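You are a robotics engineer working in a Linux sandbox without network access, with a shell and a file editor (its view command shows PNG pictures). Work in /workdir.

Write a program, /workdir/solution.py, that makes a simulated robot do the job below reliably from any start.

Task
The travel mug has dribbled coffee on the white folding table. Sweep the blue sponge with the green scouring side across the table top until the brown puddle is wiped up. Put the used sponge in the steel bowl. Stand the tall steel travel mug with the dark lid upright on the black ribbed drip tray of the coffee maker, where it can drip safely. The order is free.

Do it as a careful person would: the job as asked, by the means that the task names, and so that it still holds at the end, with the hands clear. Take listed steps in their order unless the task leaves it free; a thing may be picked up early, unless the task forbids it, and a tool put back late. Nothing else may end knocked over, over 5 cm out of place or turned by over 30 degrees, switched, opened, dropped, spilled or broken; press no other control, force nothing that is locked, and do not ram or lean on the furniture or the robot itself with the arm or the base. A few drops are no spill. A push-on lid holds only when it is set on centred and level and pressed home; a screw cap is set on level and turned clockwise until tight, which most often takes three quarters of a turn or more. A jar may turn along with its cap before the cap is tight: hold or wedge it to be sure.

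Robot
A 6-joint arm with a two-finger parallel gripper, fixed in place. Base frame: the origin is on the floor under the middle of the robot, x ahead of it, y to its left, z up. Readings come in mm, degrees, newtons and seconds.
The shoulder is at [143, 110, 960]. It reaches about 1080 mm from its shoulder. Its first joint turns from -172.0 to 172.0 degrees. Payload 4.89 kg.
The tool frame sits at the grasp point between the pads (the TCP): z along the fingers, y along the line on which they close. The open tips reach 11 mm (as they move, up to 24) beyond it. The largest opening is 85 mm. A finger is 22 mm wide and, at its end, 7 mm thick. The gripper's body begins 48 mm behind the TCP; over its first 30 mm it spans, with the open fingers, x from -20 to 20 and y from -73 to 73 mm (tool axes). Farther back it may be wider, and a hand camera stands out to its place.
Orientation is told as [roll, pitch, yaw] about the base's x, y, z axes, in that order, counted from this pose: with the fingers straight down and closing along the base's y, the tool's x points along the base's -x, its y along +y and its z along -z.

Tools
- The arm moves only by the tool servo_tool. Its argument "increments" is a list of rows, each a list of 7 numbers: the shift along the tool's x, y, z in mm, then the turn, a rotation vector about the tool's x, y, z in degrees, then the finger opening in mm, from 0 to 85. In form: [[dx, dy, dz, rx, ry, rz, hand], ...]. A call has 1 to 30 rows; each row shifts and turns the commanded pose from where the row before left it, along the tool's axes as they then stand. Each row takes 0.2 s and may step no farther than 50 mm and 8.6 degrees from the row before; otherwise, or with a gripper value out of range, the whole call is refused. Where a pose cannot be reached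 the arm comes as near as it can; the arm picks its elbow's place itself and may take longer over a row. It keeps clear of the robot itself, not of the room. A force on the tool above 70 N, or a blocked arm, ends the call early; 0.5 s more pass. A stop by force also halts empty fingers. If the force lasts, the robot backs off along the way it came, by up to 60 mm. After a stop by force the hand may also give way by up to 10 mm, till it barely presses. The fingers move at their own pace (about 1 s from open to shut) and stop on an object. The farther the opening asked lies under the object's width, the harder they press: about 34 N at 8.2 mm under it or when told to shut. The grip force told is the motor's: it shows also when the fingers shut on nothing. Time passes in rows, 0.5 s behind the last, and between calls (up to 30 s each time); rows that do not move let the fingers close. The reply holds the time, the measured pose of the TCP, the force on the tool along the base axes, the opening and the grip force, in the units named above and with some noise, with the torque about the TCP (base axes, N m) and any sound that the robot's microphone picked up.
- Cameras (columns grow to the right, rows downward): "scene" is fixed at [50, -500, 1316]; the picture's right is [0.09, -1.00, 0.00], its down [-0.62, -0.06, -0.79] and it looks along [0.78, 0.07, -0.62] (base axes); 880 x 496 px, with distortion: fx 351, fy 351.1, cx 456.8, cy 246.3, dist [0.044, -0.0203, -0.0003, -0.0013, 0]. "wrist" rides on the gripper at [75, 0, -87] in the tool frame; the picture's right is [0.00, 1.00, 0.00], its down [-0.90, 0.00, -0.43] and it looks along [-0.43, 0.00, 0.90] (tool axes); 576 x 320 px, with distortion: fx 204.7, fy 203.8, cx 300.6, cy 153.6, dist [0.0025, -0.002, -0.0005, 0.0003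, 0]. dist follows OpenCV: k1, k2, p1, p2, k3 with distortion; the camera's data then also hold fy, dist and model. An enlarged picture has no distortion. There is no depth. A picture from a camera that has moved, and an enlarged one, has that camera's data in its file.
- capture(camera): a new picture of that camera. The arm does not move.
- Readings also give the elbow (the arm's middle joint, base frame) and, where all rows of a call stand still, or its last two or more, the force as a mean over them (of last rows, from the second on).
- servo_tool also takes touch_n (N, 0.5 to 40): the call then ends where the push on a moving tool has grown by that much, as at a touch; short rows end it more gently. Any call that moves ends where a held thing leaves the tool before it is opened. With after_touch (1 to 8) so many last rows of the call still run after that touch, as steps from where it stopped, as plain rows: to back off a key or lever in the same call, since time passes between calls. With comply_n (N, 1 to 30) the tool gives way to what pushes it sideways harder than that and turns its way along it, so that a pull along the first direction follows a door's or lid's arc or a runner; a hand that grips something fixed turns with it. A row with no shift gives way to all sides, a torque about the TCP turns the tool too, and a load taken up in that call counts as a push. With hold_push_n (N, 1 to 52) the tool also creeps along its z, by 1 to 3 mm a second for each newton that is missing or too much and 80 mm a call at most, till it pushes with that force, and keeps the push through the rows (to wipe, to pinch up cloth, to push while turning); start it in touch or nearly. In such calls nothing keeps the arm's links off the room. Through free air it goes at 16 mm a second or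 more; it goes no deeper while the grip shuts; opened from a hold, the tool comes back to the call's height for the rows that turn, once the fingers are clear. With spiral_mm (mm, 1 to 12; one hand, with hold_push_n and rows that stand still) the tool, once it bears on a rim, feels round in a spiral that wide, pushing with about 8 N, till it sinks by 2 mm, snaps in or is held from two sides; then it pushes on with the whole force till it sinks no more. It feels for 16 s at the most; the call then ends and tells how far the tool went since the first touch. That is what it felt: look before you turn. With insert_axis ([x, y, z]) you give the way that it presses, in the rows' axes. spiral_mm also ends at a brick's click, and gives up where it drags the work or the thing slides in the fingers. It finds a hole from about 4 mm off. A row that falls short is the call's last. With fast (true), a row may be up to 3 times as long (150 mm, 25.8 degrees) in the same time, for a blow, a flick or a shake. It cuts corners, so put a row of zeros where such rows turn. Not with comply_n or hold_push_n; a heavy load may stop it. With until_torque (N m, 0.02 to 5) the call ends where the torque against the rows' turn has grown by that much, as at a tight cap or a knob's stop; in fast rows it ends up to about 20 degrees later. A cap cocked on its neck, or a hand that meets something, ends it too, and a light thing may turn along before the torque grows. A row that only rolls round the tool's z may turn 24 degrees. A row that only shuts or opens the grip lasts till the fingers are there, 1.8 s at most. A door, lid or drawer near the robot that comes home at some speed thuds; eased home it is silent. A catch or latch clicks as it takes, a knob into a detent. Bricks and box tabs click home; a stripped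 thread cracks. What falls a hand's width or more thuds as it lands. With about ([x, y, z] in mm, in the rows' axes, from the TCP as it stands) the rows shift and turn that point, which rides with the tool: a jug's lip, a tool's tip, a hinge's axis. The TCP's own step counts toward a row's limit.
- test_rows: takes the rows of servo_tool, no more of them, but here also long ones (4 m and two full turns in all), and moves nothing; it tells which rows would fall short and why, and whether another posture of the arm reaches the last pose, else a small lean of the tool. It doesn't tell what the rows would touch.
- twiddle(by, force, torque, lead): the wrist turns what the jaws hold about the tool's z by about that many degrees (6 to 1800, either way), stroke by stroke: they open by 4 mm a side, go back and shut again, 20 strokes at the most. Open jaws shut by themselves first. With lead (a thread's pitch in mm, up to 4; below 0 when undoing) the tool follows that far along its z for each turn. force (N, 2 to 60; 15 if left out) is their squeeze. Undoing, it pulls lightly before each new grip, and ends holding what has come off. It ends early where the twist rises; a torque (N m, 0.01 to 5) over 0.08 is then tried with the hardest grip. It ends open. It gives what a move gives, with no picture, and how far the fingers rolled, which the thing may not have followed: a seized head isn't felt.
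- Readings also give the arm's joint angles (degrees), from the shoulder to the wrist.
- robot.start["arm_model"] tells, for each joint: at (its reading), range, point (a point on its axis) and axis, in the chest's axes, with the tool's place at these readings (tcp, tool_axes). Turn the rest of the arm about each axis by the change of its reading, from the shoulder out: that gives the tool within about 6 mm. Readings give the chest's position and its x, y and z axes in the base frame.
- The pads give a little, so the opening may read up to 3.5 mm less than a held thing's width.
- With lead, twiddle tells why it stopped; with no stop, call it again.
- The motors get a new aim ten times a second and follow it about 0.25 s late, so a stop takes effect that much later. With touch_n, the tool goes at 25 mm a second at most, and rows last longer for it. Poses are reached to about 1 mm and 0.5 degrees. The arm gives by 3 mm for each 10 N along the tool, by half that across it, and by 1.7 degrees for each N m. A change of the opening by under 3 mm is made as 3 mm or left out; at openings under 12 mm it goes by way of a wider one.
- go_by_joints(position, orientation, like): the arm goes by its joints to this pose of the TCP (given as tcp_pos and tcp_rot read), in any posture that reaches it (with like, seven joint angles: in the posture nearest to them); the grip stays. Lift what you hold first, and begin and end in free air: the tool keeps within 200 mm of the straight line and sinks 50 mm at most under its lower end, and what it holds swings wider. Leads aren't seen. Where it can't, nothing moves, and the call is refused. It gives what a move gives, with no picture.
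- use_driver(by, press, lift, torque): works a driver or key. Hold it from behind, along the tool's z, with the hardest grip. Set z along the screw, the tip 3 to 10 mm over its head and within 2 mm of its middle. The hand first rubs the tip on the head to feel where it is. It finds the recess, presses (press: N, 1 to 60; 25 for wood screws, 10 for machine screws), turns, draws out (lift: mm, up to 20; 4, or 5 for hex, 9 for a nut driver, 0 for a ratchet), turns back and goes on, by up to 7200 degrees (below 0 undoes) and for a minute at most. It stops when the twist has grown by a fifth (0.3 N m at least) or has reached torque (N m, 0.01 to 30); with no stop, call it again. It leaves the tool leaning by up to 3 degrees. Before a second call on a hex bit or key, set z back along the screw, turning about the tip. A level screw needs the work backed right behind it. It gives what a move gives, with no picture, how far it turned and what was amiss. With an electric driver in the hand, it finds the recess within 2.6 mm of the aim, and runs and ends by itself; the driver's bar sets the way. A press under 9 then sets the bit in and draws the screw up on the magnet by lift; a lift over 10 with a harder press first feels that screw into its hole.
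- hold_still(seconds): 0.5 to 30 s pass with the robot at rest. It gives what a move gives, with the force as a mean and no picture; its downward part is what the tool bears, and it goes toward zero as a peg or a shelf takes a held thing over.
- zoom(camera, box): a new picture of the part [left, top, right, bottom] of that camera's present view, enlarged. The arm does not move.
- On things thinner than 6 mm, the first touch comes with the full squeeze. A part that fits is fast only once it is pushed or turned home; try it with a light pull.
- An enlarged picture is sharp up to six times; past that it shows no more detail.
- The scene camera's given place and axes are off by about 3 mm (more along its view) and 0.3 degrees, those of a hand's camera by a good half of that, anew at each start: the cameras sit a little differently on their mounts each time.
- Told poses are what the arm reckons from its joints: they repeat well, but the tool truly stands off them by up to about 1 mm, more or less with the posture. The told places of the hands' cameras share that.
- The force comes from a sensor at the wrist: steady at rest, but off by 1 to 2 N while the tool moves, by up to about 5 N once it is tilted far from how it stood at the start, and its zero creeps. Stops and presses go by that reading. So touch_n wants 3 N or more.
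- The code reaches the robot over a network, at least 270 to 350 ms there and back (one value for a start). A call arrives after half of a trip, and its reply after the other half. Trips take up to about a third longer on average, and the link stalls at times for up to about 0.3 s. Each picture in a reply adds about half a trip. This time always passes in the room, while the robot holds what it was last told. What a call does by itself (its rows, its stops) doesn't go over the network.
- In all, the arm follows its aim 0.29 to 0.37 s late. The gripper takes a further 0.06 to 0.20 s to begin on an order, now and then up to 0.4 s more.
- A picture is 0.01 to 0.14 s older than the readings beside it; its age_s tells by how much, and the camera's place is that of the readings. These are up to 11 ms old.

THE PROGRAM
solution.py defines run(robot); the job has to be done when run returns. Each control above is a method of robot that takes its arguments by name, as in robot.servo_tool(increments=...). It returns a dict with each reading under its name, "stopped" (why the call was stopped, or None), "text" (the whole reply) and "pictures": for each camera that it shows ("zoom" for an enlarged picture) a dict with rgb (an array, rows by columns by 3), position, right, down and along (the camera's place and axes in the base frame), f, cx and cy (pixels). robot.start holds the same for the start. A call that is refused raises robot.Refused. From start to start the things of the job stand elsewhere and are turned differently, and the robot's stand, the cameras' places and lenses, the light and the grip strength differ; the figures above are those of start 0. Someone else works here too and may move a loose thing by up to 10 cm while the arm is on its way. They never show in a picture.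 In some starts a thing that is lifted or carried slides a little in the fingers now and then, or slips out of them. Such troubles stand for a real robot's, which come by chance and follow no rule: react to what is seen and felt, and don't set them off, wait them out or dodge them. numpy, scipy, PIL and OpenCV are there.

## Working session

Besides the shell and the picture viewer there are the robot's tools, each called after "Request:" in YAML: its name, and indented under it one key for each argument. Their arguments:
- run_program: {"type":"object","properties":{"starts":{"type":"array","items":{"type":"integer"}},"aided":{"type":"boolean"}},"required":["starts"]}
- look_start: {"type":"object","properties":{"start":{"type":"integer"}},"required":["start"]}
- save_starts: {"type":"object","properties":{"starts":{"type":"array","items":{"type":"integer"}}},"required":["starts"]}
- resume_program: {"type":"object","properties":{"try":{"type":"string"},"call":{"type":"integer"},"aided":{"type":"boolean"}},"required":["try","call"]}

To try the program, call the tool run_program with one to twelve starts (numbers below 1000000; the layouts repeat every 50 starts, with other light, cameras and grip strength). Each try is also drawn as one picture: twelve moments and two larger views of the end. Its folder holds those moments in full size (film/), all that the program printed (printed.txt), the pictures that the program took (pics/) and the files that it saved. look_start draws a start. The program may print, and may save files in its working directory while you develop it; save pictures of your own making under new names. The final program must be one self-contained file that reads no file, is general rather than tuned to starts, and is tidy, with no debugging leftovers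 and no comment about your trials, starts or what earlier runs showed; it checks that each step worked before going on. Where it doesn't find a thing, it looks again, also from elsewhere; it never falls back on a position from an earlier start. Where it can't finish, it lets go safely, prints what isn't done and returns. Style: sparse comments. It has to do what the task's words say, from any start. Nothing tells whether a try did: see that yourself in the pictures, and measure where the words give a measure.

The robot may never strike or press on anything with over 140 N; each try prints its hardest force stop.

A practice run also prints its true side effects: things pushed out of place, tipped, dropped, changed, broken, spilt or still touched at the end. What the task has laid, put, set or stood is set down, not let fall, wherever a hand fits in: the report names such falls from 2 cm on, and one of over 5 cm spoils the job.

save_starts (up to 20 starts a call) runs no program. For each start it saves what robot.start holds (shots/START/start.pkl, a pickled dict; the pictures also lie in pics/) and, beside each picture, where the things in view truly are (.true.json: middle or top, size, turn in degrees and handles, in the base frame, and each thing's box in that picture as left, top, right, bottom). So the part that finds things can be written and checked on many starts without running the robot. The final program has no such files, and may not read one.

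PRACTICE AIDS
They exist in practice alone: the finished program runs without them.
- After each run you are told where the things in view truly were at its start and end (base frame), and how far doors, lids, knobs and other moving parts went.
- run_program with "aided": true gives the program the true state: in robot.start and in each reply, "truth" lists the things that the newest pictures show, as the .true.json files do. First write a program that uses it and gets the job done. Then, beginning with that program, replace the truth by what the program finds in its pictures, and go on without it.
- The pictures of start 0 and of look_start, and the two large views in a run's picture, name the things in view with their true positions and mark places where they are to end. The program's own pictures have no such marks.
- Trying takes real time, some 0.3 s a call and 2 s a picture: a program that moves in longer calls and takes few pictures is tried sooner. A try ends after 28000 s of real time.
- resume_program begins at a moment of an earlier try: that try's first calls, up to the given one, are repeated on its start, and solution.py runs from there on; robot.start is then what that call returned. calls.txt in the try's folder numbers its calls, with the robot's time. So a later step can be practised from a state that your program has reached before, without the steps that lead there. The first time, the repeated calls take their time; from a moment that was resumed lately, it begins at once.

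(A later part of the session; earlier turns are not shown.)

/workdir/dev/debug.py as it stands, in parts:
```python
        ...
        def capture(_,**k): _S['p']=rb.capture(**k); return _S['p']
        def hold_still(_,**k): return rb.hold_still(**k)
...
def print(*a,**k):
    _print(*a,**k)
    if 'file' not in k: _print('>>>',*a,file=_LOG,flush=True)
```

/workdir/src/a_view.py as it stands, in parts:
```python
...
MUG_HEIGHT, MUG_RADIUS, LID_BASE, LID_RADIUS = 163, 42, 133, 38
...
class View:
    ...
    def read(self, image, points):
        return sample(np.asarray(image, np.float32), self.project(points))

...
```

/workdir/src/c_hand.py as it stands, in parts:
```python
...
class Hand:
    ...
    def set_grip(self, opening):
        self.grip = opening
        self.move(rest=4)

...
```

```bash
cd /workdir; cat src/c_hand.py; cat dev/build.sh
```

```text
# ---------------------------------------------------------------- moving

class Trouble(Exception):
    """A step did not go as it should."""


class NoWay(Trouble):
    """The arm cannot get there; it has not moved."""


class NotFound(Trouble):
    """A thing does not show from any of the lookouts."""


class Arm:
    """The arm's kinematics, to tell which poses it reaches."""

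    def __init__(self, start):
        model, chest = start["arm_model"], np.array(start["chest position"], float)
        self.at, self.range, self.axes = (np.array(model[k], float) for k in ("at", "range", "axis"))
        self.points, self.tcp = model["point"] + chest, model["tcp"] + chest
        self.tool = np.array(model["tool_axes"], float).T

    def solve(self, pos, rot, angles):
        """Joint angles for this pose in the posture of these angles, or None."""
        angles, posture = np.array(angles, float), np.sign(angles[5])
        for _ in range(60):
            turn, shift, points, axes = np.eye(3), np.zeros(3), [], []
            for point, axis, angle in zip(self.points, self.axes, np.radians(angles - self.at)):
                points.append(turn @ point + shift)
                axes.append(turn @ axis)
                turn = turn @ cv2.Rodrigues(axis * angle)[0]
                shift = points[-1] - turn @ point
            tcp = turn @ self.tcp + shift
            error = np.r_[pos - tcp, 300 * Rotation.from_matrix(rot @ (turn @ self.tool).T).as_rotvec()]
            if np.linalg.norm(error) < 0.3:
                joints = np.r_[angles[:6], wrap(angles[6])]
                margin = np.minimum(joints - self.range[:, 0], self.range[:, 1] - joints) - (4, 4, -9, 14, 4, 4, 4)
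                return angles if margin.min() > 0 and posture * angles[5] > 12 else None
            jacobian = np.vstack([np.cross(axes, tcp - np.array(points)).T, 300 * np.array(axes).T])
            step = jacobian.T @ np.linalg.solve(jacobian @ jacobian.T + 100 * np.eye(6), error)
            angles += np.degrees(step * min(1, 0.3 / np.abs(step).max()))
        return None


class Hand:
    """The gripper with its camera. A pose is (position, axes) of the tool."""

    def __init__(self, robot):
        self.robot, self.arm = robot, Arm(robot.start)
        self.grip, self.balance = OPEN, None
        self.note(robot.start)
        self.pose = self.pos, self.rot
        self.mount = self.rot.T @ (robot.start["pictures"]["wrist"]["position"] - self.pos)

    def note(self, reply):
        self.pos = np.array(reply["tcp_pos"], float)
        self.rot = Rotation.from_euler("xyz", reply["tcp_rot"], degrees=True).as_matrix() @ DOWN
        self.angles = np.array(reply["joint angles"], float)
        self.force = np.array(reply["wrist_force"], float)
        self.gap, self.squeeze = reply["finger_gap"], reply["gripper_force"]
        return reply

    @property
    def flipped(self):
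        return self.angles[5] < 0

    def look(self, box=None):
        self.note(self.robot.hold_still(seconds=0.5))
        if box is None:
            picture = self.robot.capture(camera="wrist")["pictures"]["wrist"]
        else:
            picture = self.robot.zoom(camera="wrist", box=box)["pictures"]["zoom"]
        view = View(picture, self.pos, self.rot, self.gap, self.mount, self.balance)
        self.pose, self.balance = (self.pos, self.rot), view.balance
        return view

    def steps(self, poses, stride):
        """Small steps from here through these poses, or None where the arm cannot follow."""
        (pos, rot), angles, steps = self.pose, self.angles, []
        for goal, turned in poses:
            swing = Rotation.align_vectors([turned[:, 2]], [rot[:, 2]])[0]
            twist = Rotation.from_matrix((swing.as_matrix() @ rot).T @ turned).as_rotvec(degrees=True)[2]
            angles = self.arm.solve(goal, turned, angles + np.r_[np.zeros(6), twist])
            if angles is None:
                return None
            # Roll the way round that keeps the last joint off its stop.
            twist += wrap(angles[6]) - angles[6]
            angles[6] = wrap(angles[6])
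            count = max(np.linalg.norm(goal - pos) / stride, np.hypot(np.degrees(swing.magnitude()), twist) / 8)
            for t in np.linspace(0, 1, int(count) + 2)[1:]:
                roll = Rotation.from_euler("z", t * twist, degrees=True).as_matrix()
                steps.append((pos + t * (goal - pos), cv2.Rodrigues(t * swing.as_rotvec())[0] @ rot @ roll))
            pos, rot = goal, turned
        return steps

    def rows(self, steps):
        return [[*map(float, a.T @ (q - p)), *map(float, Rotation.from_matrix(a.T @ b).as_rotvec(degrees=True)),
                 float(self.grip)] for (p, a), (q, b) in zip([self.pose] + steps, steps)]

    def reaches(self, steps):
        """Whether the robot lets the arm follow these steps."""
        if not steps:
            return False
        some = steps[::-1 - len(steps) // 30][::-1]
        return "would fall short" not in self.robot.test_rows(increments=self.rows(some))

    def move(self, *poses, stride=40, rest=1, touch=None):
        """Goes through these poses. With touch (N) it stops at a touch and tells whether there was one."""
        steps = self.steps(poses, stride)
        if steps is None:
            raise NoWay("a pose is out of reach")
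        steps += [steps[-1] if steps else self.pose] * rest
        rows = self.rows(steps)
        for i in range(0, len(rows), 30):
            options = {"touch_n": touch} if touch else {}
            stopped = self.note(self.robot.servo_tool(increments=rows[i:i + 30], **options))["stopped"]
            if stopped:
                self.pose = self.pos, self.rot
                if touch and "force" in stopped:
                    return True
                raise Trouble(stopped)
        self.pose = steps[-1]
        if np.linalg.norm(self.pos - self.pose[0]) > 10 or np.abs(self.rot - self.pose[1]).max() > 0.07:
            self.pose = self.pos, self.rot
            raise Trouble("the arm fell short of a pose")
        return False

    def shift_by(self, shift, **how):
        return self.move((self.pose[0] + shift, self.pose[1]), **how)

        self.grip = opening
        self.move(rest=4)

    def change_posture(self, pos, rot, flipped):
        like = [bearing(pos) - 12, 0, 0, 105, *((20, -90) if flipped else (100, 90)), 0]
        angles = self.arm.solve(pos, rot, like)
        rpy = Rotation.from_matrix(rot @ DOWN).as_euler("xyz", degrees=True)
        self.note(self.robot.go_by_joints(position=pos.tolist(), orientation=rpy.tolist(), like=angles.tolist()))
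        self.pose = self.pos, self.rot
        if self.flipped != flipped:
            raise Trouble("the wrist did not turn over")
cd /workdir; if [ "$1" = final ]; then cat src/[a-d]_*.py > solution.py; else cat src/[a-d]_*.py dev/debug.py "$@" > solution.py; fi; python -m py_compile solution.py && wc -l solution.py
```

```bash
cd /workdir; cat src/d_job.py
```

```text
# ---------------------------------------------------------------- the job

# Headings from the robot, and dips of the fingers, to look round from.
LOOKOUTS = ((-16, 82), (-38, 86), (-62, 74), (-78, 72), (-48, 62), (-26, 62), (2, 74), (-56, 88))
ZOOMS = ([144, 70, 432, 230], [0, 70, 288, 230], [288, 70, 576, 230])
CARRIED = {None: [], "sponge": [(x, 0, 20, 27) for x in (-22, 0, 22)], "mug": [(x, 0, 0, 43) for x in (70, 25, -20)]}
# The mug nearly fills the open fingers. They enter at its neck and go down to the straight belly,
# where it neither squeezes out nor hangs by its push-on lid. They dip to keep the wrist off the table.
NECK, WAIST, BELLY, MUG_DIP = 119, 102, 53, 5
FEEL_TURNS = (0, 12, -12)


class Job:
    def __init__(self, robot):
        self.hand = Hand(robot)
        self.table = self.puddle = self.sponge = self.bowl = self.mug = self.tray = None
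        self.held = self.rest = None
        self.troubled = False

    # -- keeping clear

    def room(self, pos, rot, gap=None, ignore=None):
        """The least distance from the hand, with what it holds, to the things that stand about."""
        spheres = np.vstack([hand_spheres(gap or max(self.hand.grip, self.hand.gap)), *CARRIED[self.held]])
        centres, gaps = pos + spheres[:, :3] @ rot.T, [np.full(len(spheres), 999.0)]
        for name, radius, height in (("bowl", BOWL_RADIUS + 2, BOWL_HEIGHT), ("mug", MUG_RADIUS, MUG_HEIGHT)):
            foot = getattr(self, name)
            if foot is not None and name not in (ignore, self.held):
                out, up = np.linalg.norm((centres - foot)[:, :2], axis=1), centres[:, 2] - foot[2] - height
                gaps.append(box_distance(np.c_[out - radius, up]))
                if name == "bowl":
                    gaps[-1] = np.maximum(gaps[-1], np.hypot(out, up) - radius - 6)
        if self.tray is not None:
            axes = np.array([toward(self.tray.heading), toward(self.tray.heading + 90), UP])
            local = (centres - at_height(self.tray.centre, self.table)) @ axes.T
            gaps += [box_distance(np.maximum(low - local, local - high)) for low, high in MACHINE]
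        return (np.min(gaps, 0) - spheres[:, 3]).min()

    def roomiest(self, options, enough=25, **how):
        """Of these (drawback, poses) options, the poses that are in reach and leave the most room."""
        def merit(option):
            return min(enough, *(self.room(*pose, **how) for pose in option[1])) - option[0]

        for _, poses in sorted(options, key=merit, reverse=True):
            if self.hand.steps(poses, 1000):
                return poses
        raise NoWay("no way to reach it")

    def travel(self, pos, rot):
        """Goes to a pose, backward or upward round what is in the way."""
        start, turned = self.hand.pose
        wanted = min(20, self.room(start, turned) - 1, self.room(pos, rot) - 1)
        back = -toward(bearing(start + pos))
        routes = [[(pos, rot)]]
        for up, away in sorted(product((0, 60, 130, 220), (0, 70, 140, 220)), key=lambda d: 2 * d[0] + d[1])[1:]:
            first, last = (start + up * UP + away * back, turned), (pos + up * UP + away * back, rot)
            routes += [[*via, (pos, rot)] for via in ([first], [last], [first, last])]
        for route in routes:
            steps = self.hand.steps(route, 15)
            if steps and all(self.room(*step) >= wanted for step in steps) and self.hand.reaches(steps):
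                return self.hand.move(*route, stride={None: 40, "sponge": 30, "mug": 20}[self.held])
        raise NoWay("no clear way")

    def posture(self, flipped):
        """Turns the wrist over: flipped, it holds the fingers level with the camera above them."""
        if self.hand.flipped != flipped:
            poses = {False: (530 * toward(-40) + 1090 * UP, aim(-45, 90)),
                     True: (620 * toward(-40) + 1070 * UP, aim(-42, 10, True))}
            self.travel(*poses[not flipped])
            self.hand.change_posture(*poses[flipped], flipped)

    # -- looking round

    def survey(self, *wanted):
        """Looks from one place after another till it knows where the wanted things are."""
        hand, views = self.hand, []
        for heading, dip in LOOKOUTS:
            if all(getattr(self, name) is not None for name in wanted):
                return
            rot = aim(heading, dip - 48, True) if hand.flipped else aim(heading, dip)
            try:
                self.travel(550 * toward(heading) + 1090 * UP, rot)
            except NoWay:
                continue
            views.append(hand.look())
            if self.table is None and (len(views) < 3 or not self.measure_table(views)):
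                continue
            for view in reversed(views):
                if self.sponge is None and "sponge" in wanted:
                    self.sponge = find_sponge(view, self.table)
            middle = at_height(700 * toward(-35), self.table)
            for name, outline in (("bowl", bowl_outline), ("mug", mug_outline)):
                if getattr(self, name) is None and name in wanted:
                    setattr(self, name, find_standing(views[-3:], outline, middle, 550, 0.33))
            for box in ZOOMS:
                if self.tray is None and "tray" in wanted:
                    self.tray = find_tray(hand.look(box), self.table)
        missing = [name for name in wanted if getattr(self, name) is None]
        if missing:
            raise NotFound("not found: " + ", ".join(missing))

    def measure_table(self, views):
        self.hand.mount = self.hand.mount + camera_shift(views)
        for view in views:
            view.mount = self.hand.mount
        self.puddle = find_puddle(views)
        if self.puddle is not None:
            self.table = self.puddle[0, 2] - 1.5
        return self.table is not None

    def look_round(self):
        self.survey("table", "sponge", "bowl", "mug", "tray")

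    # -- holding

    def still_held(self):
        return self.held is not None and self.hand.squeeze > 1.5

    def check_held(self):
        if not self.still_held():
            raise Trouble(f"the {self.held} is not in the fingers")

    def let_go(self):
        """Opens the fingers and draws them out from among the things."""
        hand, was_held, self.held = self.hand, self.held, None
        hand.set_grip(OPEN)
        if was_held == "sponge":
            self.sponge = None
        elif was_held == "mug":
            self.mug = at_height(hand.pos, self.table)
            hand.shift_by(34 * UP - 12 * hand.rot[:, 2], stride=6, rest=0)
        if self.table is not None and hand.pos[2] < self.table + 220:
            for distance in (100, 60):
                out = hand.pose[0] - distance * hand.rot[:, 2], hand.pose[1]
                if hand.reaches(hand.steps([out], 15)):
                    return hand.move(out, stride=15)

    def put_down(self):
        """Lowers what is held onto its place of rest, or else straight down, and lets go."""
        hand = self.hand
        if self.rest:
            self.travel(at_height(self.rest[0], hand.pos[2]), self.rest[1])
        lowest = self.table + (BELLY - 10 if self.held == "mug" else 26)
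        hand.shift_by((lowest - hand.pos[2]) * UP, stride=3, touch=3)
        self.let_go()

    def recover(self, keep=None):
        """After trouble: frees the hand, unless it still holds the thing to keep."""
        self.hand.move(rest=2)
        if not self.still_held():
            self.let_go()
        elif self.held != keep:
            self.put_down()

    # -- the sponge

    def sponge_grasp(self, opening):
        foot, heading, size = self.sponge
        grasp = foot + max(33, size[2] - 15) * UP
        options = []
        for side, lean, slide in product((0, 180), (0, -8, 8, -15, 15), (0, -12, 12)):
            rot = aim(heading + side, 90) @ Rotation.from_euler("x", lean, degrees=True).as_matrix()
            pos = grasp + slide * rot[:, 0]
            drawback = 0.4 * abs(lean) + 0.3 * abs(slide) + 2 * (toward(heading + side) @ foot < 0)
            options.append((drawback, [(pos - d * rot[:, 2], rot) for d in (70, 35, 0)]))
        return self.roomiest(options, 12, gap=opening)[::2]

    def take_sponge(self):
        hand = self.hand
        self.posture(False)
        for _ in range(5):
            self.survey("sponge")
            expected = self.sponge
            hover, _ = self.sponge_grasp(expected.size[1] + 16)
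            self.travel(*hover)
            self.sponge = find_sponge(hand.look(), self.table)
            if (self.sponge and apart(self.sponge.foot, expected.foot) < 12
                    and abs(wrap(2 * (self.sponge.heading - expected.heading))) < 24):
                break
        else:
            raise Trouble("the sponge does not keep its place")
        width = self.sponge.size[1]
        hover, grasp = self.sponge_grasp(width + 16)
        hand.grip = width + 16
        self.travel(*hover)
        if hand.move(grasp, stride=5, touch=5):
            raise Trouble("a finger met something on the way down to the sponge")
        hand.set_grip(0.7 * width)
        self.held, self.rest = "sponge", grasp
        hand.move(hover, stride=15)
        self.check_held()

    def inspect(self):
        """Looks down on the puddle's place for stains, and for where the bowl stands now."""
        middle = self.puddle.mean(0)
        options = []
        for heading in range(0, 360, 15):
            rot = aim(heading, 90, True)
            drawback = 10 * abs(rot[:, 0] @ unit(self.bowl - middle)) - rot[:, 0] @ self.hand.rot[:, 0]
            options.append((drawback, [(middle - 68 * rot[:, 0] + 240 * UP, rot)]))
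        self.travel(*self.roomiest(options)[0])
        view = self.hand.look()
        bowl = find_standing([view], bowl_outline, at_height(self.bowl, self.table), 120, 0.3)
        self.bowl = self.bowl if bowl is None else bowl
        return find_stains(self.hand.look([140, 0, 460, 178]), self.puddle)

    def sweep(self, points):
        """Sweeps the sponge to and fro across these points, broadside on."""
        hand, options = self.hand, []
        z = self.rest[0][2]
        for heading in range(0, 360, 15):
            rot = aim(heading, 90, True)
            x, y = (points @ rot[:, :2]).T
            spread = max(8, np.ptp(x) / 2 - 20)
            lanes = (x.min() + x.max()) / 2 + np.linspace(-spread, spread, 2 + int(spread // 12))
            ends = [y.min() - 25, y.max() + 25]
            corners = [(lane, end) for i, lane in enumerate([*lanes, lanes.mean()]) for end in ends[::(-1) ** i]]
            drawback = -2 * rot[:, 0] @ hand.rot[:, 0]
            path = [c for a, b in zip(corners, corners[1:]) for c in np.linspace(a, b, 3)[:2]] + corners[-1:]
            options.append((drawback, [(at_height(rot[:, :2] @ c, z), rot) for c in path]))
        path = self.roomiest(options, 35)
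        start, rot = path[0]
        self.travel(start + 35 * UP, rot)
        hand.move((start - 7 * UP, rot), stride=3, touch=4)
        self.check_held()
        pressed = max(hand.pos[2] - 6, z - 7)
        hand.move(*[(at_height(pos, pressed), rot) for pos, _ in path], stride=20)
        hand.shift_by(50 * UP, stride=20)
        self.check_held()

    def wipe(self):
        """Sweeps till no brown shows, and twice at least, for a film too faint to show."""
        self.survey("table", "bowl")
        if not self.held:
            self.take_sponge()
        for sweeps in range(6):
            stains = self.inspect()
            if sweeps >= 2 and not len(stains):
                return
            self.sweep(np.vstack([self.puddle, stains]))
        raise Trouble("stains remain")

    def bowl_approach(self):
        """Poses short of the bowl, over it and in it; a far bowl needs the fingers slanted."""
        rim, options = self.bowl + BOWL_HEIGHT * UP, []
        for dip, turn in product(range(85, 44, -5), (-30, -45, 15, 30)):
            heading = bearing(rim) + turn
            rot = aim(heading, dip, True)
            short = rim - 95 * toward(heading) + 110 * UP
            poses = [(short, rot)] + [(rim + d * rot[:, 2], rot) for d in (-70, 10, 50)]
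            options.append((0.5 * (85 - dip) + 0.1 * abs(turn + 30), poses))
        return self.roomiest(options, ignore="bowl")

    def bowl_stays(self):
        expected = self.bowl
        self.bowl = find_standing([self.hand.look()], bowl_outline, at_height(expected, self.table), 120, 0.24)
        return self.bowl is not None and apart(self.bowl, expected) < 15

    def stow_sponge(self):
        hand = self.hand
        self.survey("table", "bowl")
        if not self.held:
            self.travel(*self.bowl_approach()[0])
            if self.sponge_in_bowl():
                return
            self.take_sponge()
        for _ in range(6):
            self.survey("bowl")
            self.travel(*self.bowl_approach()[0])
            if self.bowl_stays():
                self.travel(*self.bowl_approach()[1])
                if self.bowl_stays():
                    break
        else:
            raise Trouble("the bowl does not keep its place")
        short, over, inside, bottom = self.bowl_approach()
        self.check_held()
        hand.move(over, inside, stride=15)
        hand.move(bottom, stride=3, touch=3)
        hand.set_grip(OPEN)
        self.held = self.sponge = None
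        hand.move(over, short, stride=20)
        if not self.sponge_in_bowl():
            raise Trouble("the sponge does not show in the bowl")

    def sponge_in_bowl(self):
        view = self.hand.look()
        bowl = find_standing([view], bowl_outline, at_height(self.bowl, self.table), 120, 0.24)
        self.bowl = self.bowl if bowl is None else bowl
        for pixels, _, _ in patches(view, view.spongy > 0.8, 80):
            middle, area = footprint(view, pixels, self.table + 45)
            if apart(middle, self.bowl) < 55 and 1500 < area < 12000:
                return True
        return False

    # -- the mug

    def near_tray(self, ahead, left, z):
        centre, heading = self.tray
        return at_height(centre + ahead * toward(heading) + left * toward(heading + 90), z)

    def sight_tray(self):
        for left, turn in ((70, -10), (130, -25), (20, 0)):
            self.survey("tray")
            try:
                self.travel(self.near_tray(-160, left, self.table + 230), aim(self.tray.heading + turn, 25, True))
            except NoWay:
                continue
            self.tray = find_tray(self.hand.look([100, 10, 500, 232]), self.table)
            if self.tray:
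                return
        raise Trouble("the drip tray does not show from close by")

    def mug_approach(self):
        """Poses to see the mug from, in front of it, and round its neck."""
        neck, options = self.mug + NECK * UP, []
        for turn in range(-60, 61, 10):
            heading = self.tray.heading + turn
            rot = aim(heading, MUG_DIP, True)
            above = (neck - 150 * toward(heading) + 110 * UP, aim(heading, 25, True))
            poses = [(neck - d * toward(heading), rot) for d in (80, 40, 0)]
            grips = [(self.mug + BELLY * UP, aim(heading + more, MUG_DIP, True)) for more in FEEL_TURNS]
            options.append((0.3 * abs(turn), [above, *poses, *grips]))
        above, front, _, neck, *_ = self.roomiest(options, 12, ignore="mug")
        return above, front, neck

    def mug_stays(self, leeway):
        """Looks for the mug again; at its expected place a poorer fit will do, as it may lean."""
        expected, views = self.mug, [self.hand.look()]
        self.mug = find_standing(views, mug_outline, expected, 120, 0.3)
        if self.mug is None:
            self.mug = find_standing(views, mug_outline, expected, 12, 0.21)
        return self.mug is not None and apart(self.mug, expected) < leeway

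    def narrowest_way(self, heading):
        """The mug is not quite round and could wedge in the open fingers, so they feel its waist first."""
        hand, widths = self.hand, {}
        for turn in FEEL_TURNS:
            hand.move((self.mug + WAIST * UP, aim(heading + turn, MUG_DIP, True)), stride=5)
            hand.set_grip(70)
            widths[turn] = hand.gap + 0.03 * abs(turn)
            hand.set_grip(OPEN)
        return aim(heading + min(widths, key=widths.get), MUG_DIP, True)

    def take_mug(self):
        hand = self.hand
        for _ in range(6):
            self.survey("mug")
            self.travel(*self.mug_approach()[0])
            if self.mug_stays(25):
                self.travel(*self.mug_approach()[1])
                if self.mug_stays(10):
                    break
        else:
            raise Trouble("the mug does not keep its place")
        _, front, neck = self.mug_approach()
        if hand.move(front, neck, stride=5, touch=5) or not self.mug_stays(6):
            raise Trouble("the mug is not between the fingers")
        rot = self.narrowest_way(bearing(neck[1][:, 2]))
        if hand.move(*[(self.mug + z * UP, rot) for z in (WAIST, BELLY)], stride=4, touch=4):
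            raise Trouble("the fingers met something on the way down the mug")
        # No narrower than the lid, which the fingers would flick away if the mug slipped.
        hand.set_grip(2 * LID_RADIUS + 2)
        self.held, self.rest = "mug", None
        hand.shift_by(24 * UP, stride=6)
        self.mug_hang(14)

    def mug_hang(self, leeway):
        """How far the mug's foot hangs under the tool; it may have slid down by leeway."""
        view = self.hand.look()
        self.check_held()
        level = find_mug_level(view, view.tcp - (BELLY + 15) * UP, 30)
        if level is None or view.tcp[2] - level > BELLY + leeway or self.hand.gap < 2 * MUG_RADIUS - 5:
            raise Trouble("the mug has slid in the fingers")
        return view.tcp[2] - level

    def stand_mug(self):
        hand = self.hand
        self.survey("table")
        self.posture(True)
        self.sight_tray()
        self.take_mug()
        rot, top = aim(self.tray.heading, MUG_DIP, True), self.tray.centre[2]
        self.travel(self.near_tray(-90, 190, hand.pos[2]), rot)
        self.rest = hand.pose
        for leeway in (14, 25):
            z = top + self.mug_hang(leeway) + 14
            beside, over = (at_height(self.rest[0], z), rot), (self.near_tray(-4, 0, z), rot)
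            hand.move(beside, stride=20)
        # Sideways, the pads keep the mug upright if it meets an edge.
        if hand.move(over, stride=5, touch=6):
            hand.move(beside, stride=10)
            raise Trouble("the mug met something on the way in")
        self.check_held()
        foot = at_height(over[0], top)
        if not hand.move((foot + (BELLY - 10) * UP, rot), stride=2, touch=4):
            hand.move(over, beside, stride=10)
            raise Trouble("the mug did not come to rest on the tray")
        self.let_go()
        if find_mug_level(hand.look(), foot, 10) is None:
            self.mug = None
            raise Trouble("the mug does not show upright on the tray")

    # -- the whole

    def persist(self, step, keep=None, patience=8):
        """Tries a step till it works. Between tries the hand is freed of all but the thing to keep."""
        while patience > 0:
            try:
                if self.troubled:
                    self.recover(keep)
                self.troubled = False
                step()
                return True
            except (Trouble, self.hand.robot.Refused) as trouble:
                print("Trouble:", trouble)
                self.troubled = True
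                patience -= 3 if isinstance(trouble, NotFound) else 1
        return False

    def stand_clear(self):
        pos, rot = self.hand.pose
        self.travel(at_height(0.2 * pos + 440 * toward(-45), max(pos[2], 1050)), rot)


def run(robot):
    job = Job(robot)
    job.persist(job.look_round, patience=3)
    steps = ((job.wipe, "sponge", "the puddle is not wiped up"),
             (job.stow_sponge, "sponge", "the sponge is not in the bowl"),
             (job.stand_mug, None, "the mug is not on the drip tray"),
             (job.stand_clear, None, "the hand is not clear"))
    undone = [text for step, keep, text in steps if not job.persist(step, keep)]
    print("Not done: " + "; ".join(undone) if undone else "Done.")
```

```bash
cd /workdir; ls; ls -d */ | head -30; ls runs 2>/dev/null | tail -12; cat dev/brief.sh dev/sl.sh dev/debug.py
```

```text
__pycache__
dev
pics
runs
shots
solution.py
src
src_v1
start0
__pycache__/
dev/
pics/
runs/
shots/
src/
src_v1/
start0/
022_start54
022_start56
023_start51
023_start53
023_start54
023_start56
024_start122
024_start22
024_start52
024_start57
024_start59
024_start73
# brief.sh dir [awk-start-pattern]
awk -v p="${2:-.}" '$0~p{f=1} f' $1/log.txt | grep -v "mug lid" | sed 's/ err \[[^]]*\]//; s/ q \[[^]]*\]//; s/  */ /g; s/array//g' | cut -c1-${3:-170}
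for d in "$@"; do echo "== $d"; awk '/take_mug\/set_grip/{f=1} f' $d/log.txt | grep "## travel mug \[\|>>>\|TOUCH\|SLIP\|TROUBLE\|let_go/set\|take_mug/set" | sed 's/ err \[[^]]*\]//; s/ err //; s/ q \[[^]]*\]//; s/## travel mug/m/; s/ t [0-9.]*//; s/\.[0-9]*//g; s/move //; s/Trouble: //; s/  */ /g' | cut -c1-110 | head -${N:-40}; done


# ======== dev logging
import pickle as _pk, time as _tm, traceback as _tb
_LOG=open('log.txt','w'); _S={'n':0,'T':{},'last':{}}
import warnings; warnings.simplefilter('ignore')
np.set_printoptions(precision=1,suppress=True,linewidth=200)
def _log(*a): print(*a,file=_LOG,flush=True)
def _r(x):
    if isinstance(x,np.ndarray): return x if x.size<5 else ('pts',len(x),x.mean(0) if len(x) else '')
    if isinstance(x,tuple): return [_r(y) for y in x]
    if isinstance(x,float): return round(float(x),2)
    return x
_note=Hand.note
def _n(s,r):
    _note(s,r); _S['r']=r; return _tr(s,r)
def _tr(s,r):
    for t in r.get('truth') or []:
        _S['T'][t['name']]=t
        if t['name'] in('sponge','steel bowl','travel mug','travel mug lid'):
            c=np.array(t['centre']); l=_S['last'].get(t['name'])
            if l is None or np.linalg.norm(c-l)>1.5: _log('      ##',t['name'],c,'rel',s.rot.T@(c-s.pos),t.get('tilt',''))
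            _S['last'][t['name']]=c
    return r
Hand.note=_n
_look=Hand.look
def _l(s,box=None):
    rb=s.robot
    class P:
        def capture(_,**k): _S['p']=rb.capture(**k); return _S['p']
        def hold_still(_,**k): return rb.hold_still(**k)
        def zoom(_,**k): _S['p']=rb.zoom(**k); return _S['p']
    s.robot=P(); p0=s.pos; v=_look(s,box); s.robot=rb; r=_tr(s,_S['p']); tag=_tb.extract_stack()[-2].name+('Z' if box else '')
    _pk.dump((r['pictures']['zoom' if box else 'wrist'],dict(_S['T']),s.pos,Rotation.from_matrix(s.rot@DOWN).as_euler('xyz',degrees=True),s.gap,s.mount,1),open(f"v_{_S['n']:02d}_{tag}.pkl",'wb'))
    _log('  look',_S['n'],tag,_S['r'].get('mean force'),s.gap); _S['n']+=1; return v
Hand.look=_l
_move=Hand.move
def _m(s,*p,**k):
    who='/'.join(f.name for f in _tb.extract_stack()[-3:-1]); e=''; res=None
    try: res=_move(s,*p,**k); return res
    except Trouble as t: e='TROUBLE '+str(t); raise
    finally: _log('  move',who,len(p),s.pos,'err',s.pos-p[-1][0] if p else '','q',np.round(s.angles).astype(int),'F',s.force,'gap',s.gap,s.squeeze,'t',_S['r']['time_s'],'TOUCH' if res else '',e)
Hand.move=_m
_climb=climb
def climb(*a):
    r=_climb(*a); _S.setdefault('fits',[]).append(round(float(r[1]),2)); return r
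def _wrap(name):
    f=globals()[name]
    def g(*a):
        _S['fits']=[]; t=_tm.process_time(); r=f(*a); fits=_S['fits'][1::2] if name=='find_standing' else sorted(_S['fits'])[::-1][:3]
        _log('   ',name,a[1].__name__ if name=='find_standing' else '',_r(r),fits,round(_tm.process_time()-t,1),'s'); return r
    globals()[name]=g
for _k in('camera_shift','find_puddle','find_stains','find_sponge','find_standing','find_tray','find_mug_level'): _wrap(_k)
_rm=Job.roomiest
def _ro(s,o,enough=25,**k):
    r=_rm(s,o,enough,**k); _log('    roomiest',_tb.extract_stack()[-2].name,round(min(s.room(*p,**k) for p in r),1),'z',np.round(100*r[-1][1][:,2]),'x',round(float(bearing(r[-1][1][:,0])))); return r
Job.roomiest=_ro
_print=print
def print(*a,**k):
    _print(*a,**k)
    if 'file' not in k: _print('>>>',*a,file=_LOG,flush=True)
```

```bash
cd /workdir; awk '/stand_mug/{f=1} f' runs/024_start22/log.txt | sed 's/ err \[[^]]*\]//; s/ q \[[^]]*\]//; s/  */ /g' | grep -v "mug lid" | cut -c1-170 | sed -n 1,90p; grep -h "take_mug/set_grip" runs/02[34]*/log.txt | sed 's/.*gap/gap/'
```

```text
 move stand_mug/take_mug 2 [ 658.1 -557.8 845.6] F [-0.8 1.8 -3.4] gap 84.9 0.0 t 148.9 
 look 17 mug_stays [-0.81, 1.65, -3.26] 84.9
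 find_standing mug_outline [ 657.5 -558.8 726. ] [0.51, 0.22, 0.2, 0.15] 0.7 s
 move take_mug/narrowest_way 1 [ 657.4 -559.2 827.9] F [-0.5 1.5 -2.4] gap 84.9 0.0 t 153.3 
 move narrowest_way/set_grip 0 [ 657.4 -559.1 827.9] err F [-0.8 1.6 -2.6] gap 76.0 20.3 t 155.4 
 move narrowest_way/set_grip 0 [ 657.4 -559. 827.9] err F [-0.7 1.5 -2.2] gap 85.2 0.1 t 157.5 
 move take_mug/narrowest_way 1 [ 657.7 -558.9 828. ] F [-0.2 1.3 -2.9] gap 85.2 0.0 t 159.0 
 move narrowest_way/set_grip 0 [ 657.6 -559. 828.1] err F [-0.8 0.6 -2.5] gap 78.7 16.8 t 161.1 
 move narrowest_way/set_grip 0 [ 657.6 -559. 828.1] err F [-0.3 1. -2.6] gap 85.2 0.1 t 163.2 
 move take_mug/narrowest_way 1 [ 657.5 -559.4 828. ] F [-0.5 1.5 -3.8] gap 85.2 0.0 t 165.2 
 move narrowest_way/set_grip 0 [ 657.5 -559.1 827.9] err F [ 0.1 2.3 -3.4] gap 78.7 17.3 t 167.1 
 move narrowest_way/set_grip 0 [ 657.5 -559.1 827.9] err F [-0.5 1.6 -3.8] gap 85.2 0.2 t 169.0 
 move stand_mug/take_mug 2 [ 657.4 -558.9 777.9] F [-0.2 1.6 -3. ] gap 85.2 0.0 t 173.1 
 move take_mug/set_grip 0 [ 657.4 -558.9 777.9] err F [ 0. 1.4 -3.1] gap 81.5 6.2 t 179.6 
 ## travel mug [ 655. -557. 827.] rel [25. 0.5 -4.9] 11
 move take_mug/shift_by 1 [ 657.2 -558.5 801.7] F [-0.3 1.4 -6.4] gap 81.5 20.2 t 181.8 
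 look 18 mug_hang [-0.24, 1.46, -6.24] 81.5
 find_mug_level 733.2 [] 0.0 s
>>> Trouble: the mug has slid in the fingers
 move persist/recover 0 [ 657.2 -558.5 801.7] err F [-0.3 1.5 -6.4] gap 81.5 19.6 t 184.9 
 ## travel mug [ 656. -557. 812.] rel [25. -0.2 -5. ] 11
 move put_down/shift_by 1 [ 657.8 -559.1 786.7] F [-0.3 0.6 -3.4] gap 81.5 20.0 t 187.2 TOUCH 
 ## travel mug [ 667. -568. 806.] rel [20.5 -0.2 11. ] 0
 move let_go/set_grip 0 [ 657.8 -559.1 786.6] err F [-0.8 1. -2.8] gap 85.2 0.0 t 189.1 
 move let_go/shift_by 1 [ 649.2 -550.7 821.8] F [-0.1 1.4 -3.5] gap 85.2 0.0 t 191.4 
 move put_down/let_go 1 [ 578.5 -480.1 830.4] F [ 0. 1.5 -3.1] gap 85.2 0.0 t 194.2 
 move sight_tray/travel 1 [ 331.2 -600.5 950.6] F [-0.7 1.6 -3.4] gap 85.2 0.0 t 197.2 
 look 19 sight_trayZ [-0.63, 1.49, -3.42] 85.2
 find_tray [array([ 395. , -764.6, 819. ]), -45.12] [0.74, 0.74, 0.66] 0.7 s
 roomiest mug_approach 58.9 z [ 54. -84. -9.] x -57
 move take_mug/travel 1 [ 552. -453.1 950.8] F [-1. 1.6 -3. ] gap 85.2 0.1 t 202.6 
 look 20 mug_stays [-1.0, 1.38, -3.01] 85.2
 find_standing mug_outline [ 668.1 -568.4 726.9] [0.53, 0.17, 0.12, 0.14] 0.5 s
 roomiest mug_approach 50.4 z [ 54. -84. -9.] x -57
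 move take_mug/travel 1 [ 610.6 -510.9 845.9] F [-0.8 1.4 -3. ] gap 85.2 0.1 t 207.1 
 look 21 mug_stays [-0.56, 1.28, -3.12] 85.2
 find_standing mug_outline [ 666.8 -568. 726.4] [0.54, 0.16, 0.18, 0.18] 0.6 s
 roomiest mug_approach 51.6 z [ 54. -84. -9.] x -57
 move stand_mug/take_mug 2 [ 667.5 -568.5 844.3] F [-0.9 1.8 -3.1] gap 85.2 0.1 t 214.1 
 look 22 mug_stays [-0.8, 1.9, -2.84] 85.2
 find_standing mug_outline [ 666.9 -568.7 725.9] [0.49, 0.19, 0.16, 0.15] 0.4 s
 move take_mug/narrowest_way 1 [ 666.6 -568.8 827.5] F [-0.2 1.5 -2.7] gap 85.2 0.1 t 218.2 
 move narrowest_way/set_grip 0 [ 666.7 -568.6 827.6] err F [ 0. 1.8 -2.7] gap 76.0 20.4 t 220.3 
 move narrowest_way/set_grip 0 [ 666.8 -568.6 827.6] err F [-0.2 1.4 -2.6] gap 85.2 0.0 t 222.4 
 move take_mug/narrowest_way 1 [ 666.7 -569.1 827.9] F [ 0.1 1.1 -3. ] gap 85.2 0.0 t 223.9 
 move narrowest_way/set_grip 0 [ 666.5 -568.9 828. ] err F [ 0.4 2. -2.3] gap 79.0 17.0 t 226.1 
 move narrowest_way/set_grip 0 [ 666.5 -569. 828. ] err F [ 0.1 1.2 -2.7] gap 85.2 0.1 t 228.0 
 move take_mug/narrowest_way 1 [ 666.6 -569. 827.6] F [-0.6 0.9 -3.6] gap 85.2 0.0 t 229.9 
 move narrowest_way/set_grip 0 [ 666.7 -568.9 827.8] err F [-0.1 1.8 -3.5] gap 78.7 16.2 t 232.0 
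 move narrowest_way/set_grip 0 [ 666.7 -568.9 827.8] err F [-0.9 1.1 -3.7] gap 85.2 0.1 t 233.9 
 move stand_mug/take_mug 2 [ 667. -568.8 777.9] F [-0.4 1.4 -2.3] gap 85.2 0.0 t 238.1 
 move take_mug/set_grip 0 [ 666.9 -568.8 778. ] err F [-0.3 1.6 -2.5] gap 81.5 20.0 t 240.6 
 ## travel mug [ 667. -569. 830.] rel [27.4 0.1 -2.1] 0
 move take_mug/shift_by 1 [ 666.8 -568.8 802.5] F [-0.7 1.1 -5.6] gap 81.5 19.9 t 242.7 
 look 23 mug_hang [-0.66, 1.31, -5.97] 81.5
 find_mug_level 749.4 [] 0.0 s
 ## travel mug [ 466. -567. 830.] rel [27.6 -0. -1.7] 0
 move stand_mug/travel 1 [ 465.5 -566.6 802.4] F [-0.2 1.1 -5.7] gap 81.5 20.8 t 248.1 
 look 24 mug_hang [0.09, 1.07, -5.52] 81.5
 find_mug_level 749.5 [] 0.0 s
 ## travel mug [ 466. -568. 914.] rel [27.8 0.3 -1.9] 0
 move persist/stand_mug 1 [ 465.8 -567.5 886.1] F [-0.3 1.4 -5.7] gap 81.5 20.2 t 252.0 
 look 25 mug_hang [-0.28, 1.31, -5.68] 81.5
 find_mug_level 833.1 [] 0.0 s
 move persist/stand_mug 1 [ 466.5 -566.5 886.4] F [ 0.3 1.1 -5.7] gap 81.5 20.4 t 255.1 
 ## travel mug [ 414. -706. 914.] rel [27.8 0.3 -1.3] 1
 ## travel mug [ 393. -761. 914.] rel [27.8 -0.3 -1.3] 1
 move persist/stand_mug 1 [ 392.1 -760.2 886.2] F [-0.3 1.6 -5.9] gap 81.5 19.6 t 265.6 
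 ## travel mug [ 393. -761. 900.] rel [27.6 -0.3 -2. ] 0
 move persist/stand_mug 1 [ 392.5 -760.8 872.3] F [-0.1 0.6 -2.6] gap 81.5 20.5 t 268.5 TOUCH 
 move let_go/set_grip 0 [ 392.5 -760.8 872.3] err F [-0.2 0.8 -2.6] gap 85.2 0.1 t 270.4 
 move let_go/shift_by 1 [ 383.8 -751.7 907.2] F [ 0.1 0.9 -3.2] gap 85.2 0.0 t 272.7 
 move stand_mug/let_go 1 [ 313.7 -682.2 916.5] F [-0.4 0.2 -3.1] gap 85.2 0.0 t 275.5 
 look 26 stand_mug [-0.25, 0.39, -3.1] 85.2
 find_mug_level 818.03 [] 0.0 s
 move stand_clear/travel 1 [ 373.5 -446.7 1049.7] F [-0.2 0.9 -3.3] gap 85.2 0.1 t 280.1 
>>> Done.
gap 81.5 18.6 t 124.0  
gap 81.6 20.3 t 124.3  
gap 82.0 19.9 t 201.4  
gap 81.5 17.7 t 124.5  
gap 81.9 16.9 t 192.2  
gap 82.3 17.4 t 266.3  
gap 83.1 20.8 t 335.5  
gap 83.1 21.1 t 409.2  
gap 82.3 20.5 t 482.5  
gap 81.5 18.6 t 125.9  
gap 83.6 15.8 t 209.7  
gap 81.5 16.1 t 280.7  
gap 82.1 18.6 t 354.4  
gap 82.1 19.0 t 430.1  
gap 82.1 18.7 t 512.5  
gap 81.6 17.7 t 179.3  
gap 81.5 6.2 t 179.6  
gap 81.5 20.0 t 240.6  
gap 81.9 19.6 t 187.2  
gap 81.9 18.1 t 187.1  
gap 81.6 15.9 t 179.3  
gap 81.6 17.4 t 179.0  
```

```bash
cd /workdir; ls runs/024_start22; grep -n "17[0-9]\.\|18[0-2]\." runs/024_start22/calls.txt | cut -c1-260; cat runs/024_start22/printed.txt | tail -20
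```

```text
calls.txt
film
film.png
log.txt
pics
printed.txt
solution.py
v_00_survey.pkl
v_01_survey.pkl
v_02_survey.pkl
v_03_surveyZ.pkl
v_04_take_sponge.pkl
v_05_inspect.pkl
v_06_inspectZ.pkl
v_07_inspect.pkl
v_08_inspectZ.pkl
v_09_inspect.pkl
v_10_inspectZ.pkl
v_11_bowl_stays.pkl
v_12_bowl_stays.pkl
v_13_sponge_in_bowl.pkl
v_14_sight_trayZ.pkl
v_15_mug_stays.pkl
v_16_mug_stays.pkl
v_17_mug_stays.pkl
v_18_mug_hang.pkl
v_19_sight_trayZ.pkl
v_20_mug_stays.pkl
v_21_mug_stays.pkl
v_22_mug_stays.pkl
v_23_mug_hang.pkl
v_24_mug_hang.pkl
v_25_mug_hang.pkl
v_26_stand_mug.pkl
96:96 173.1 s servo_tool
97:97 179.6 s servo_tool
98:98 181.8 s servo_tool
Trouble: the mug has slid in the fingers
Done.
```

```bash
cd /workdir; cp solution.py /tmp/solution_dev024.py; cat > solution.py <<'E'
import numpy as np
def show(tag,r):
    t=[x for x in r.get('truth') or [] if x['name']=='travel mug']
    print(tag,r['time_s'],r['tcp_pos'],r['finger_gap'],r['gripper_force'],r['wrist_force'],r.get('stopped'),[(x['centre'],x.get('tilt')) for x in t])
def run(robot):
    show('start',robot.start); print(robot.start['text'][:900])
    show('hold',robot.hold_still(seconds=0.5))
    show('hold',robot.hold_still(seconds=0.5))
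    show('75',robot.servo_tool(increments=[[0,0,0,0,0,0,75]]*4))
    c,s=np.cos(np.radians(5)),np.sin(np.radians(5))
    show('lift',robot.servo_tool(increments=[[4.8*c,0,-4.8*s,0,0,0,75]]*5+[[0,0,0,0,0,0,75]]))
    show('hold',robot.hold_still(seconds=0.5))
    show('cap',robot.capture(camera='wrist'))
E
```

```text
(no output)
```

Request:
resume_program:
  try: "024_start22"
  call: 97
  aided: true

```text
start 22: the program crashed; ended at 188 s after 6 calls; force stops 0; side effects: travel mug is still touched; picture: runs/025_start22/film.png
truly, at the start (base frame, mm): sponge middle [330.0, -595.0, 736.0]; steel bowl middle [839.0, -456.0, 760.0], turned 138.0 degrees; travel mug middle [658.0, -559.0, 806.0], turned 135.0 degrees; coffee maker drip tray top [393.0, -760.0, 820.0], turned -135.0 degrees
truly, at the end (base frame, mm): sponge middle [843.0, -459.0, 756.0]; steel bowl middle [839.0, -456.0, 760.0], turned 138.0 degrees; travel mug middle [658.0, -559.0, 830.0], turned 135.0 degrees; silicone trivet middle [615.0, -559.0, 723.0], turned 135.0 degrees; travel mug lid middle [658.0, -559.0, 898.0], turned 135.0 degrees; pod coffee maker middle [398.0, -842.0, 971.0], turned -135.0 degrees; pod drawer stand middle [407.0, -859.0, 759.0], turned -135.0 degrees; pod drawer middle [378.0, -831.0, 735.0], slid to 0.0 (shut 0.0, open 240.0); coffee maker cord middle [732.0, -880.0, 533.0]
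truly, parts that move: microwave time dial turns from 0 (shut) to 270 (open) degrees: 0 at the start, 0 to 0 on the way, 0 at the end; coffee maker lid turns from 0 (shut) to 80 (open) degrees: -0 at the start, -0 to -0 on the way, -0 at the end; pod drawer slides from 0 (shut) to 240 (open) mm: 0 at the start, 0 to 0 on the way, 0 at the end; microwave start key slides from 0 (shut) to 2 (open) mm: -0 at the start, -0 to -0 on the way, -0 at the end; microwave stop key slides from 0 (shut) to 2 (open) mm: -0 at the start, -0 to -0 on the way, -0 at the end
start 179.6 [657.4, -558.8, 778.0] 81.5 5.8 [0.0, 1.4, -3.1] None [([658.0, -559.0, 806.0], 0)]
time_s: 179.6
tcp_pos: [657.4, -558.8, 778.0]
tcp_rot: [0.2, 85.0, 135.2]
wrist_force: [0.0, 1.4, -3.1]
mean force: [0.01, 1.54, -2.98]
moment: [-0.33, -0.3, -0.07]
finger_gap: 81.5
gripper_force: 5.8
joint angles: [-55.7, 53.0, 0.0, 90.9, 48.8, -79.3, -1.0]
elbow: [257.0, -277.0, 1216.0]
joints allow a turn about the tool's z of: [170.0, -170.0]
chest position: [0.2, 0.1, 959.9]
chest axes: [[1.0, 0.0, 0.0], [0.0, 1.0, 0.0], [0.0, 0.0, 1.0]]
hold 180.9 [657.4, -558.8, 778.0] 81.5 5.9 [-0.1, 1.4, -3.2] None [([658.0, -559.0, 806.0], 0)]
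hold 182.2 [657.4, -558.8, 778.0] 81.5 6.2 [-0.5, 1.4, -3.2] None [([658.0, -559.0, 806.0], 0)]
75 184.1 [657.3, -558.7, 778.0] 81.5 20.3 [-0.4, 1.6, -2.9] None [([658.0, -559.0, 806.0], 0)]
lift 186.2 [657.3, -558.5, 801.8] 81.5 20.4 [-0.2, 1.5, -6.1] None [([658.0, -559.0, 830.0], 0)]
hold 187.5 [657.3, -558.5, 801.9] 81.5 20.2 [-0.3, 1.5, -6.4] None [([658.0, -559.0, 830.0], 0)]
Traceback (most recent call last):
  File "solution.py", line 13, in run
    show('cap',robot.capture(camera='wrist'))
    ~~~~^^^^^^^^^^^^^^^^^^^^^^^^^^^^^^^^^^^^^
  File "solution.py", line 4, in show
    print(tag,r['time_s'],r['tcp_pos'],r['finger_gap'],r['gripper_force'],r['wrist_force'],r.get('stopped'),[(x['centre'],x.get('tilt')) for x in t])
              ~^^^^^^^^^^
KeyError: 'time_s'
```

```bash
cd /workdir; python - <<'E'
p='src/d_job.py'; s=open(p).read()
old="""        hand.set_grip(2 * LID_RADIUS + 2)
        self.held, self.rest = "mug", None
"""
new="""        hand.set_grip(2 * LID_RADIUS + 2)
        if hand.squeeze < 12:
            hand.set_grip(2 * LID_RADIUS - 1)
        self.held, self.rest = "mug", None
"""
if new not in s:
    assert s.count(old)==1
    open(p,'w').write(s.replace(old,new))
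E
sh dev/build.sh final; awk 'length>120{print FILENAME": "FNR}' solution.py; python -m pyflakes solution.py 2>&1 | head; grep -n "open(\|truth\|pickle\|print(" solution.py
python - <<'E'
import ast,re
src=open('/workdir/solution.py').read(); t=ast.parse(src)
names=set()
for n in ast.walk(t):
    if isinstance(n,(ast.FunctionDef,ast.ClassDef)): names.add(n.name)
    if isinstance(n,ast.Name) and isinstance(n.ctx,ast.Store): names.add(n.id)
    if isinstance(n,ast.Attribute) and isinstance(n.ctx,ast.Store): names.add(n.attr)
    if isinstance(n,ast.alias): names.add(n.asname or n.name)
print('used once:',[k for k in names if len(re.findall(r'\b'+re.escape(k)+r'\b',src))<2])
E
```

```text
963 solution.py
python3.13: No module named pyflakes
206:def footprint(view, pixels, z):
222:        low, high = ((footprint(a, in_a, z)[0] - footprint(b, in_b, z)[0])[:2] for z in (0, 500))
224:        (at_a, area_a), (at_b, area_b) = footprint(a, in_a, z), footprint(b, in_b, z)
818:            middle, area = footprint(view, pixels, self.table + 45)
945:                print("Trouble:", trouble)
963:    print("Not done: " + "; ".join(undone) if undone else "Done.")
used once: []
```

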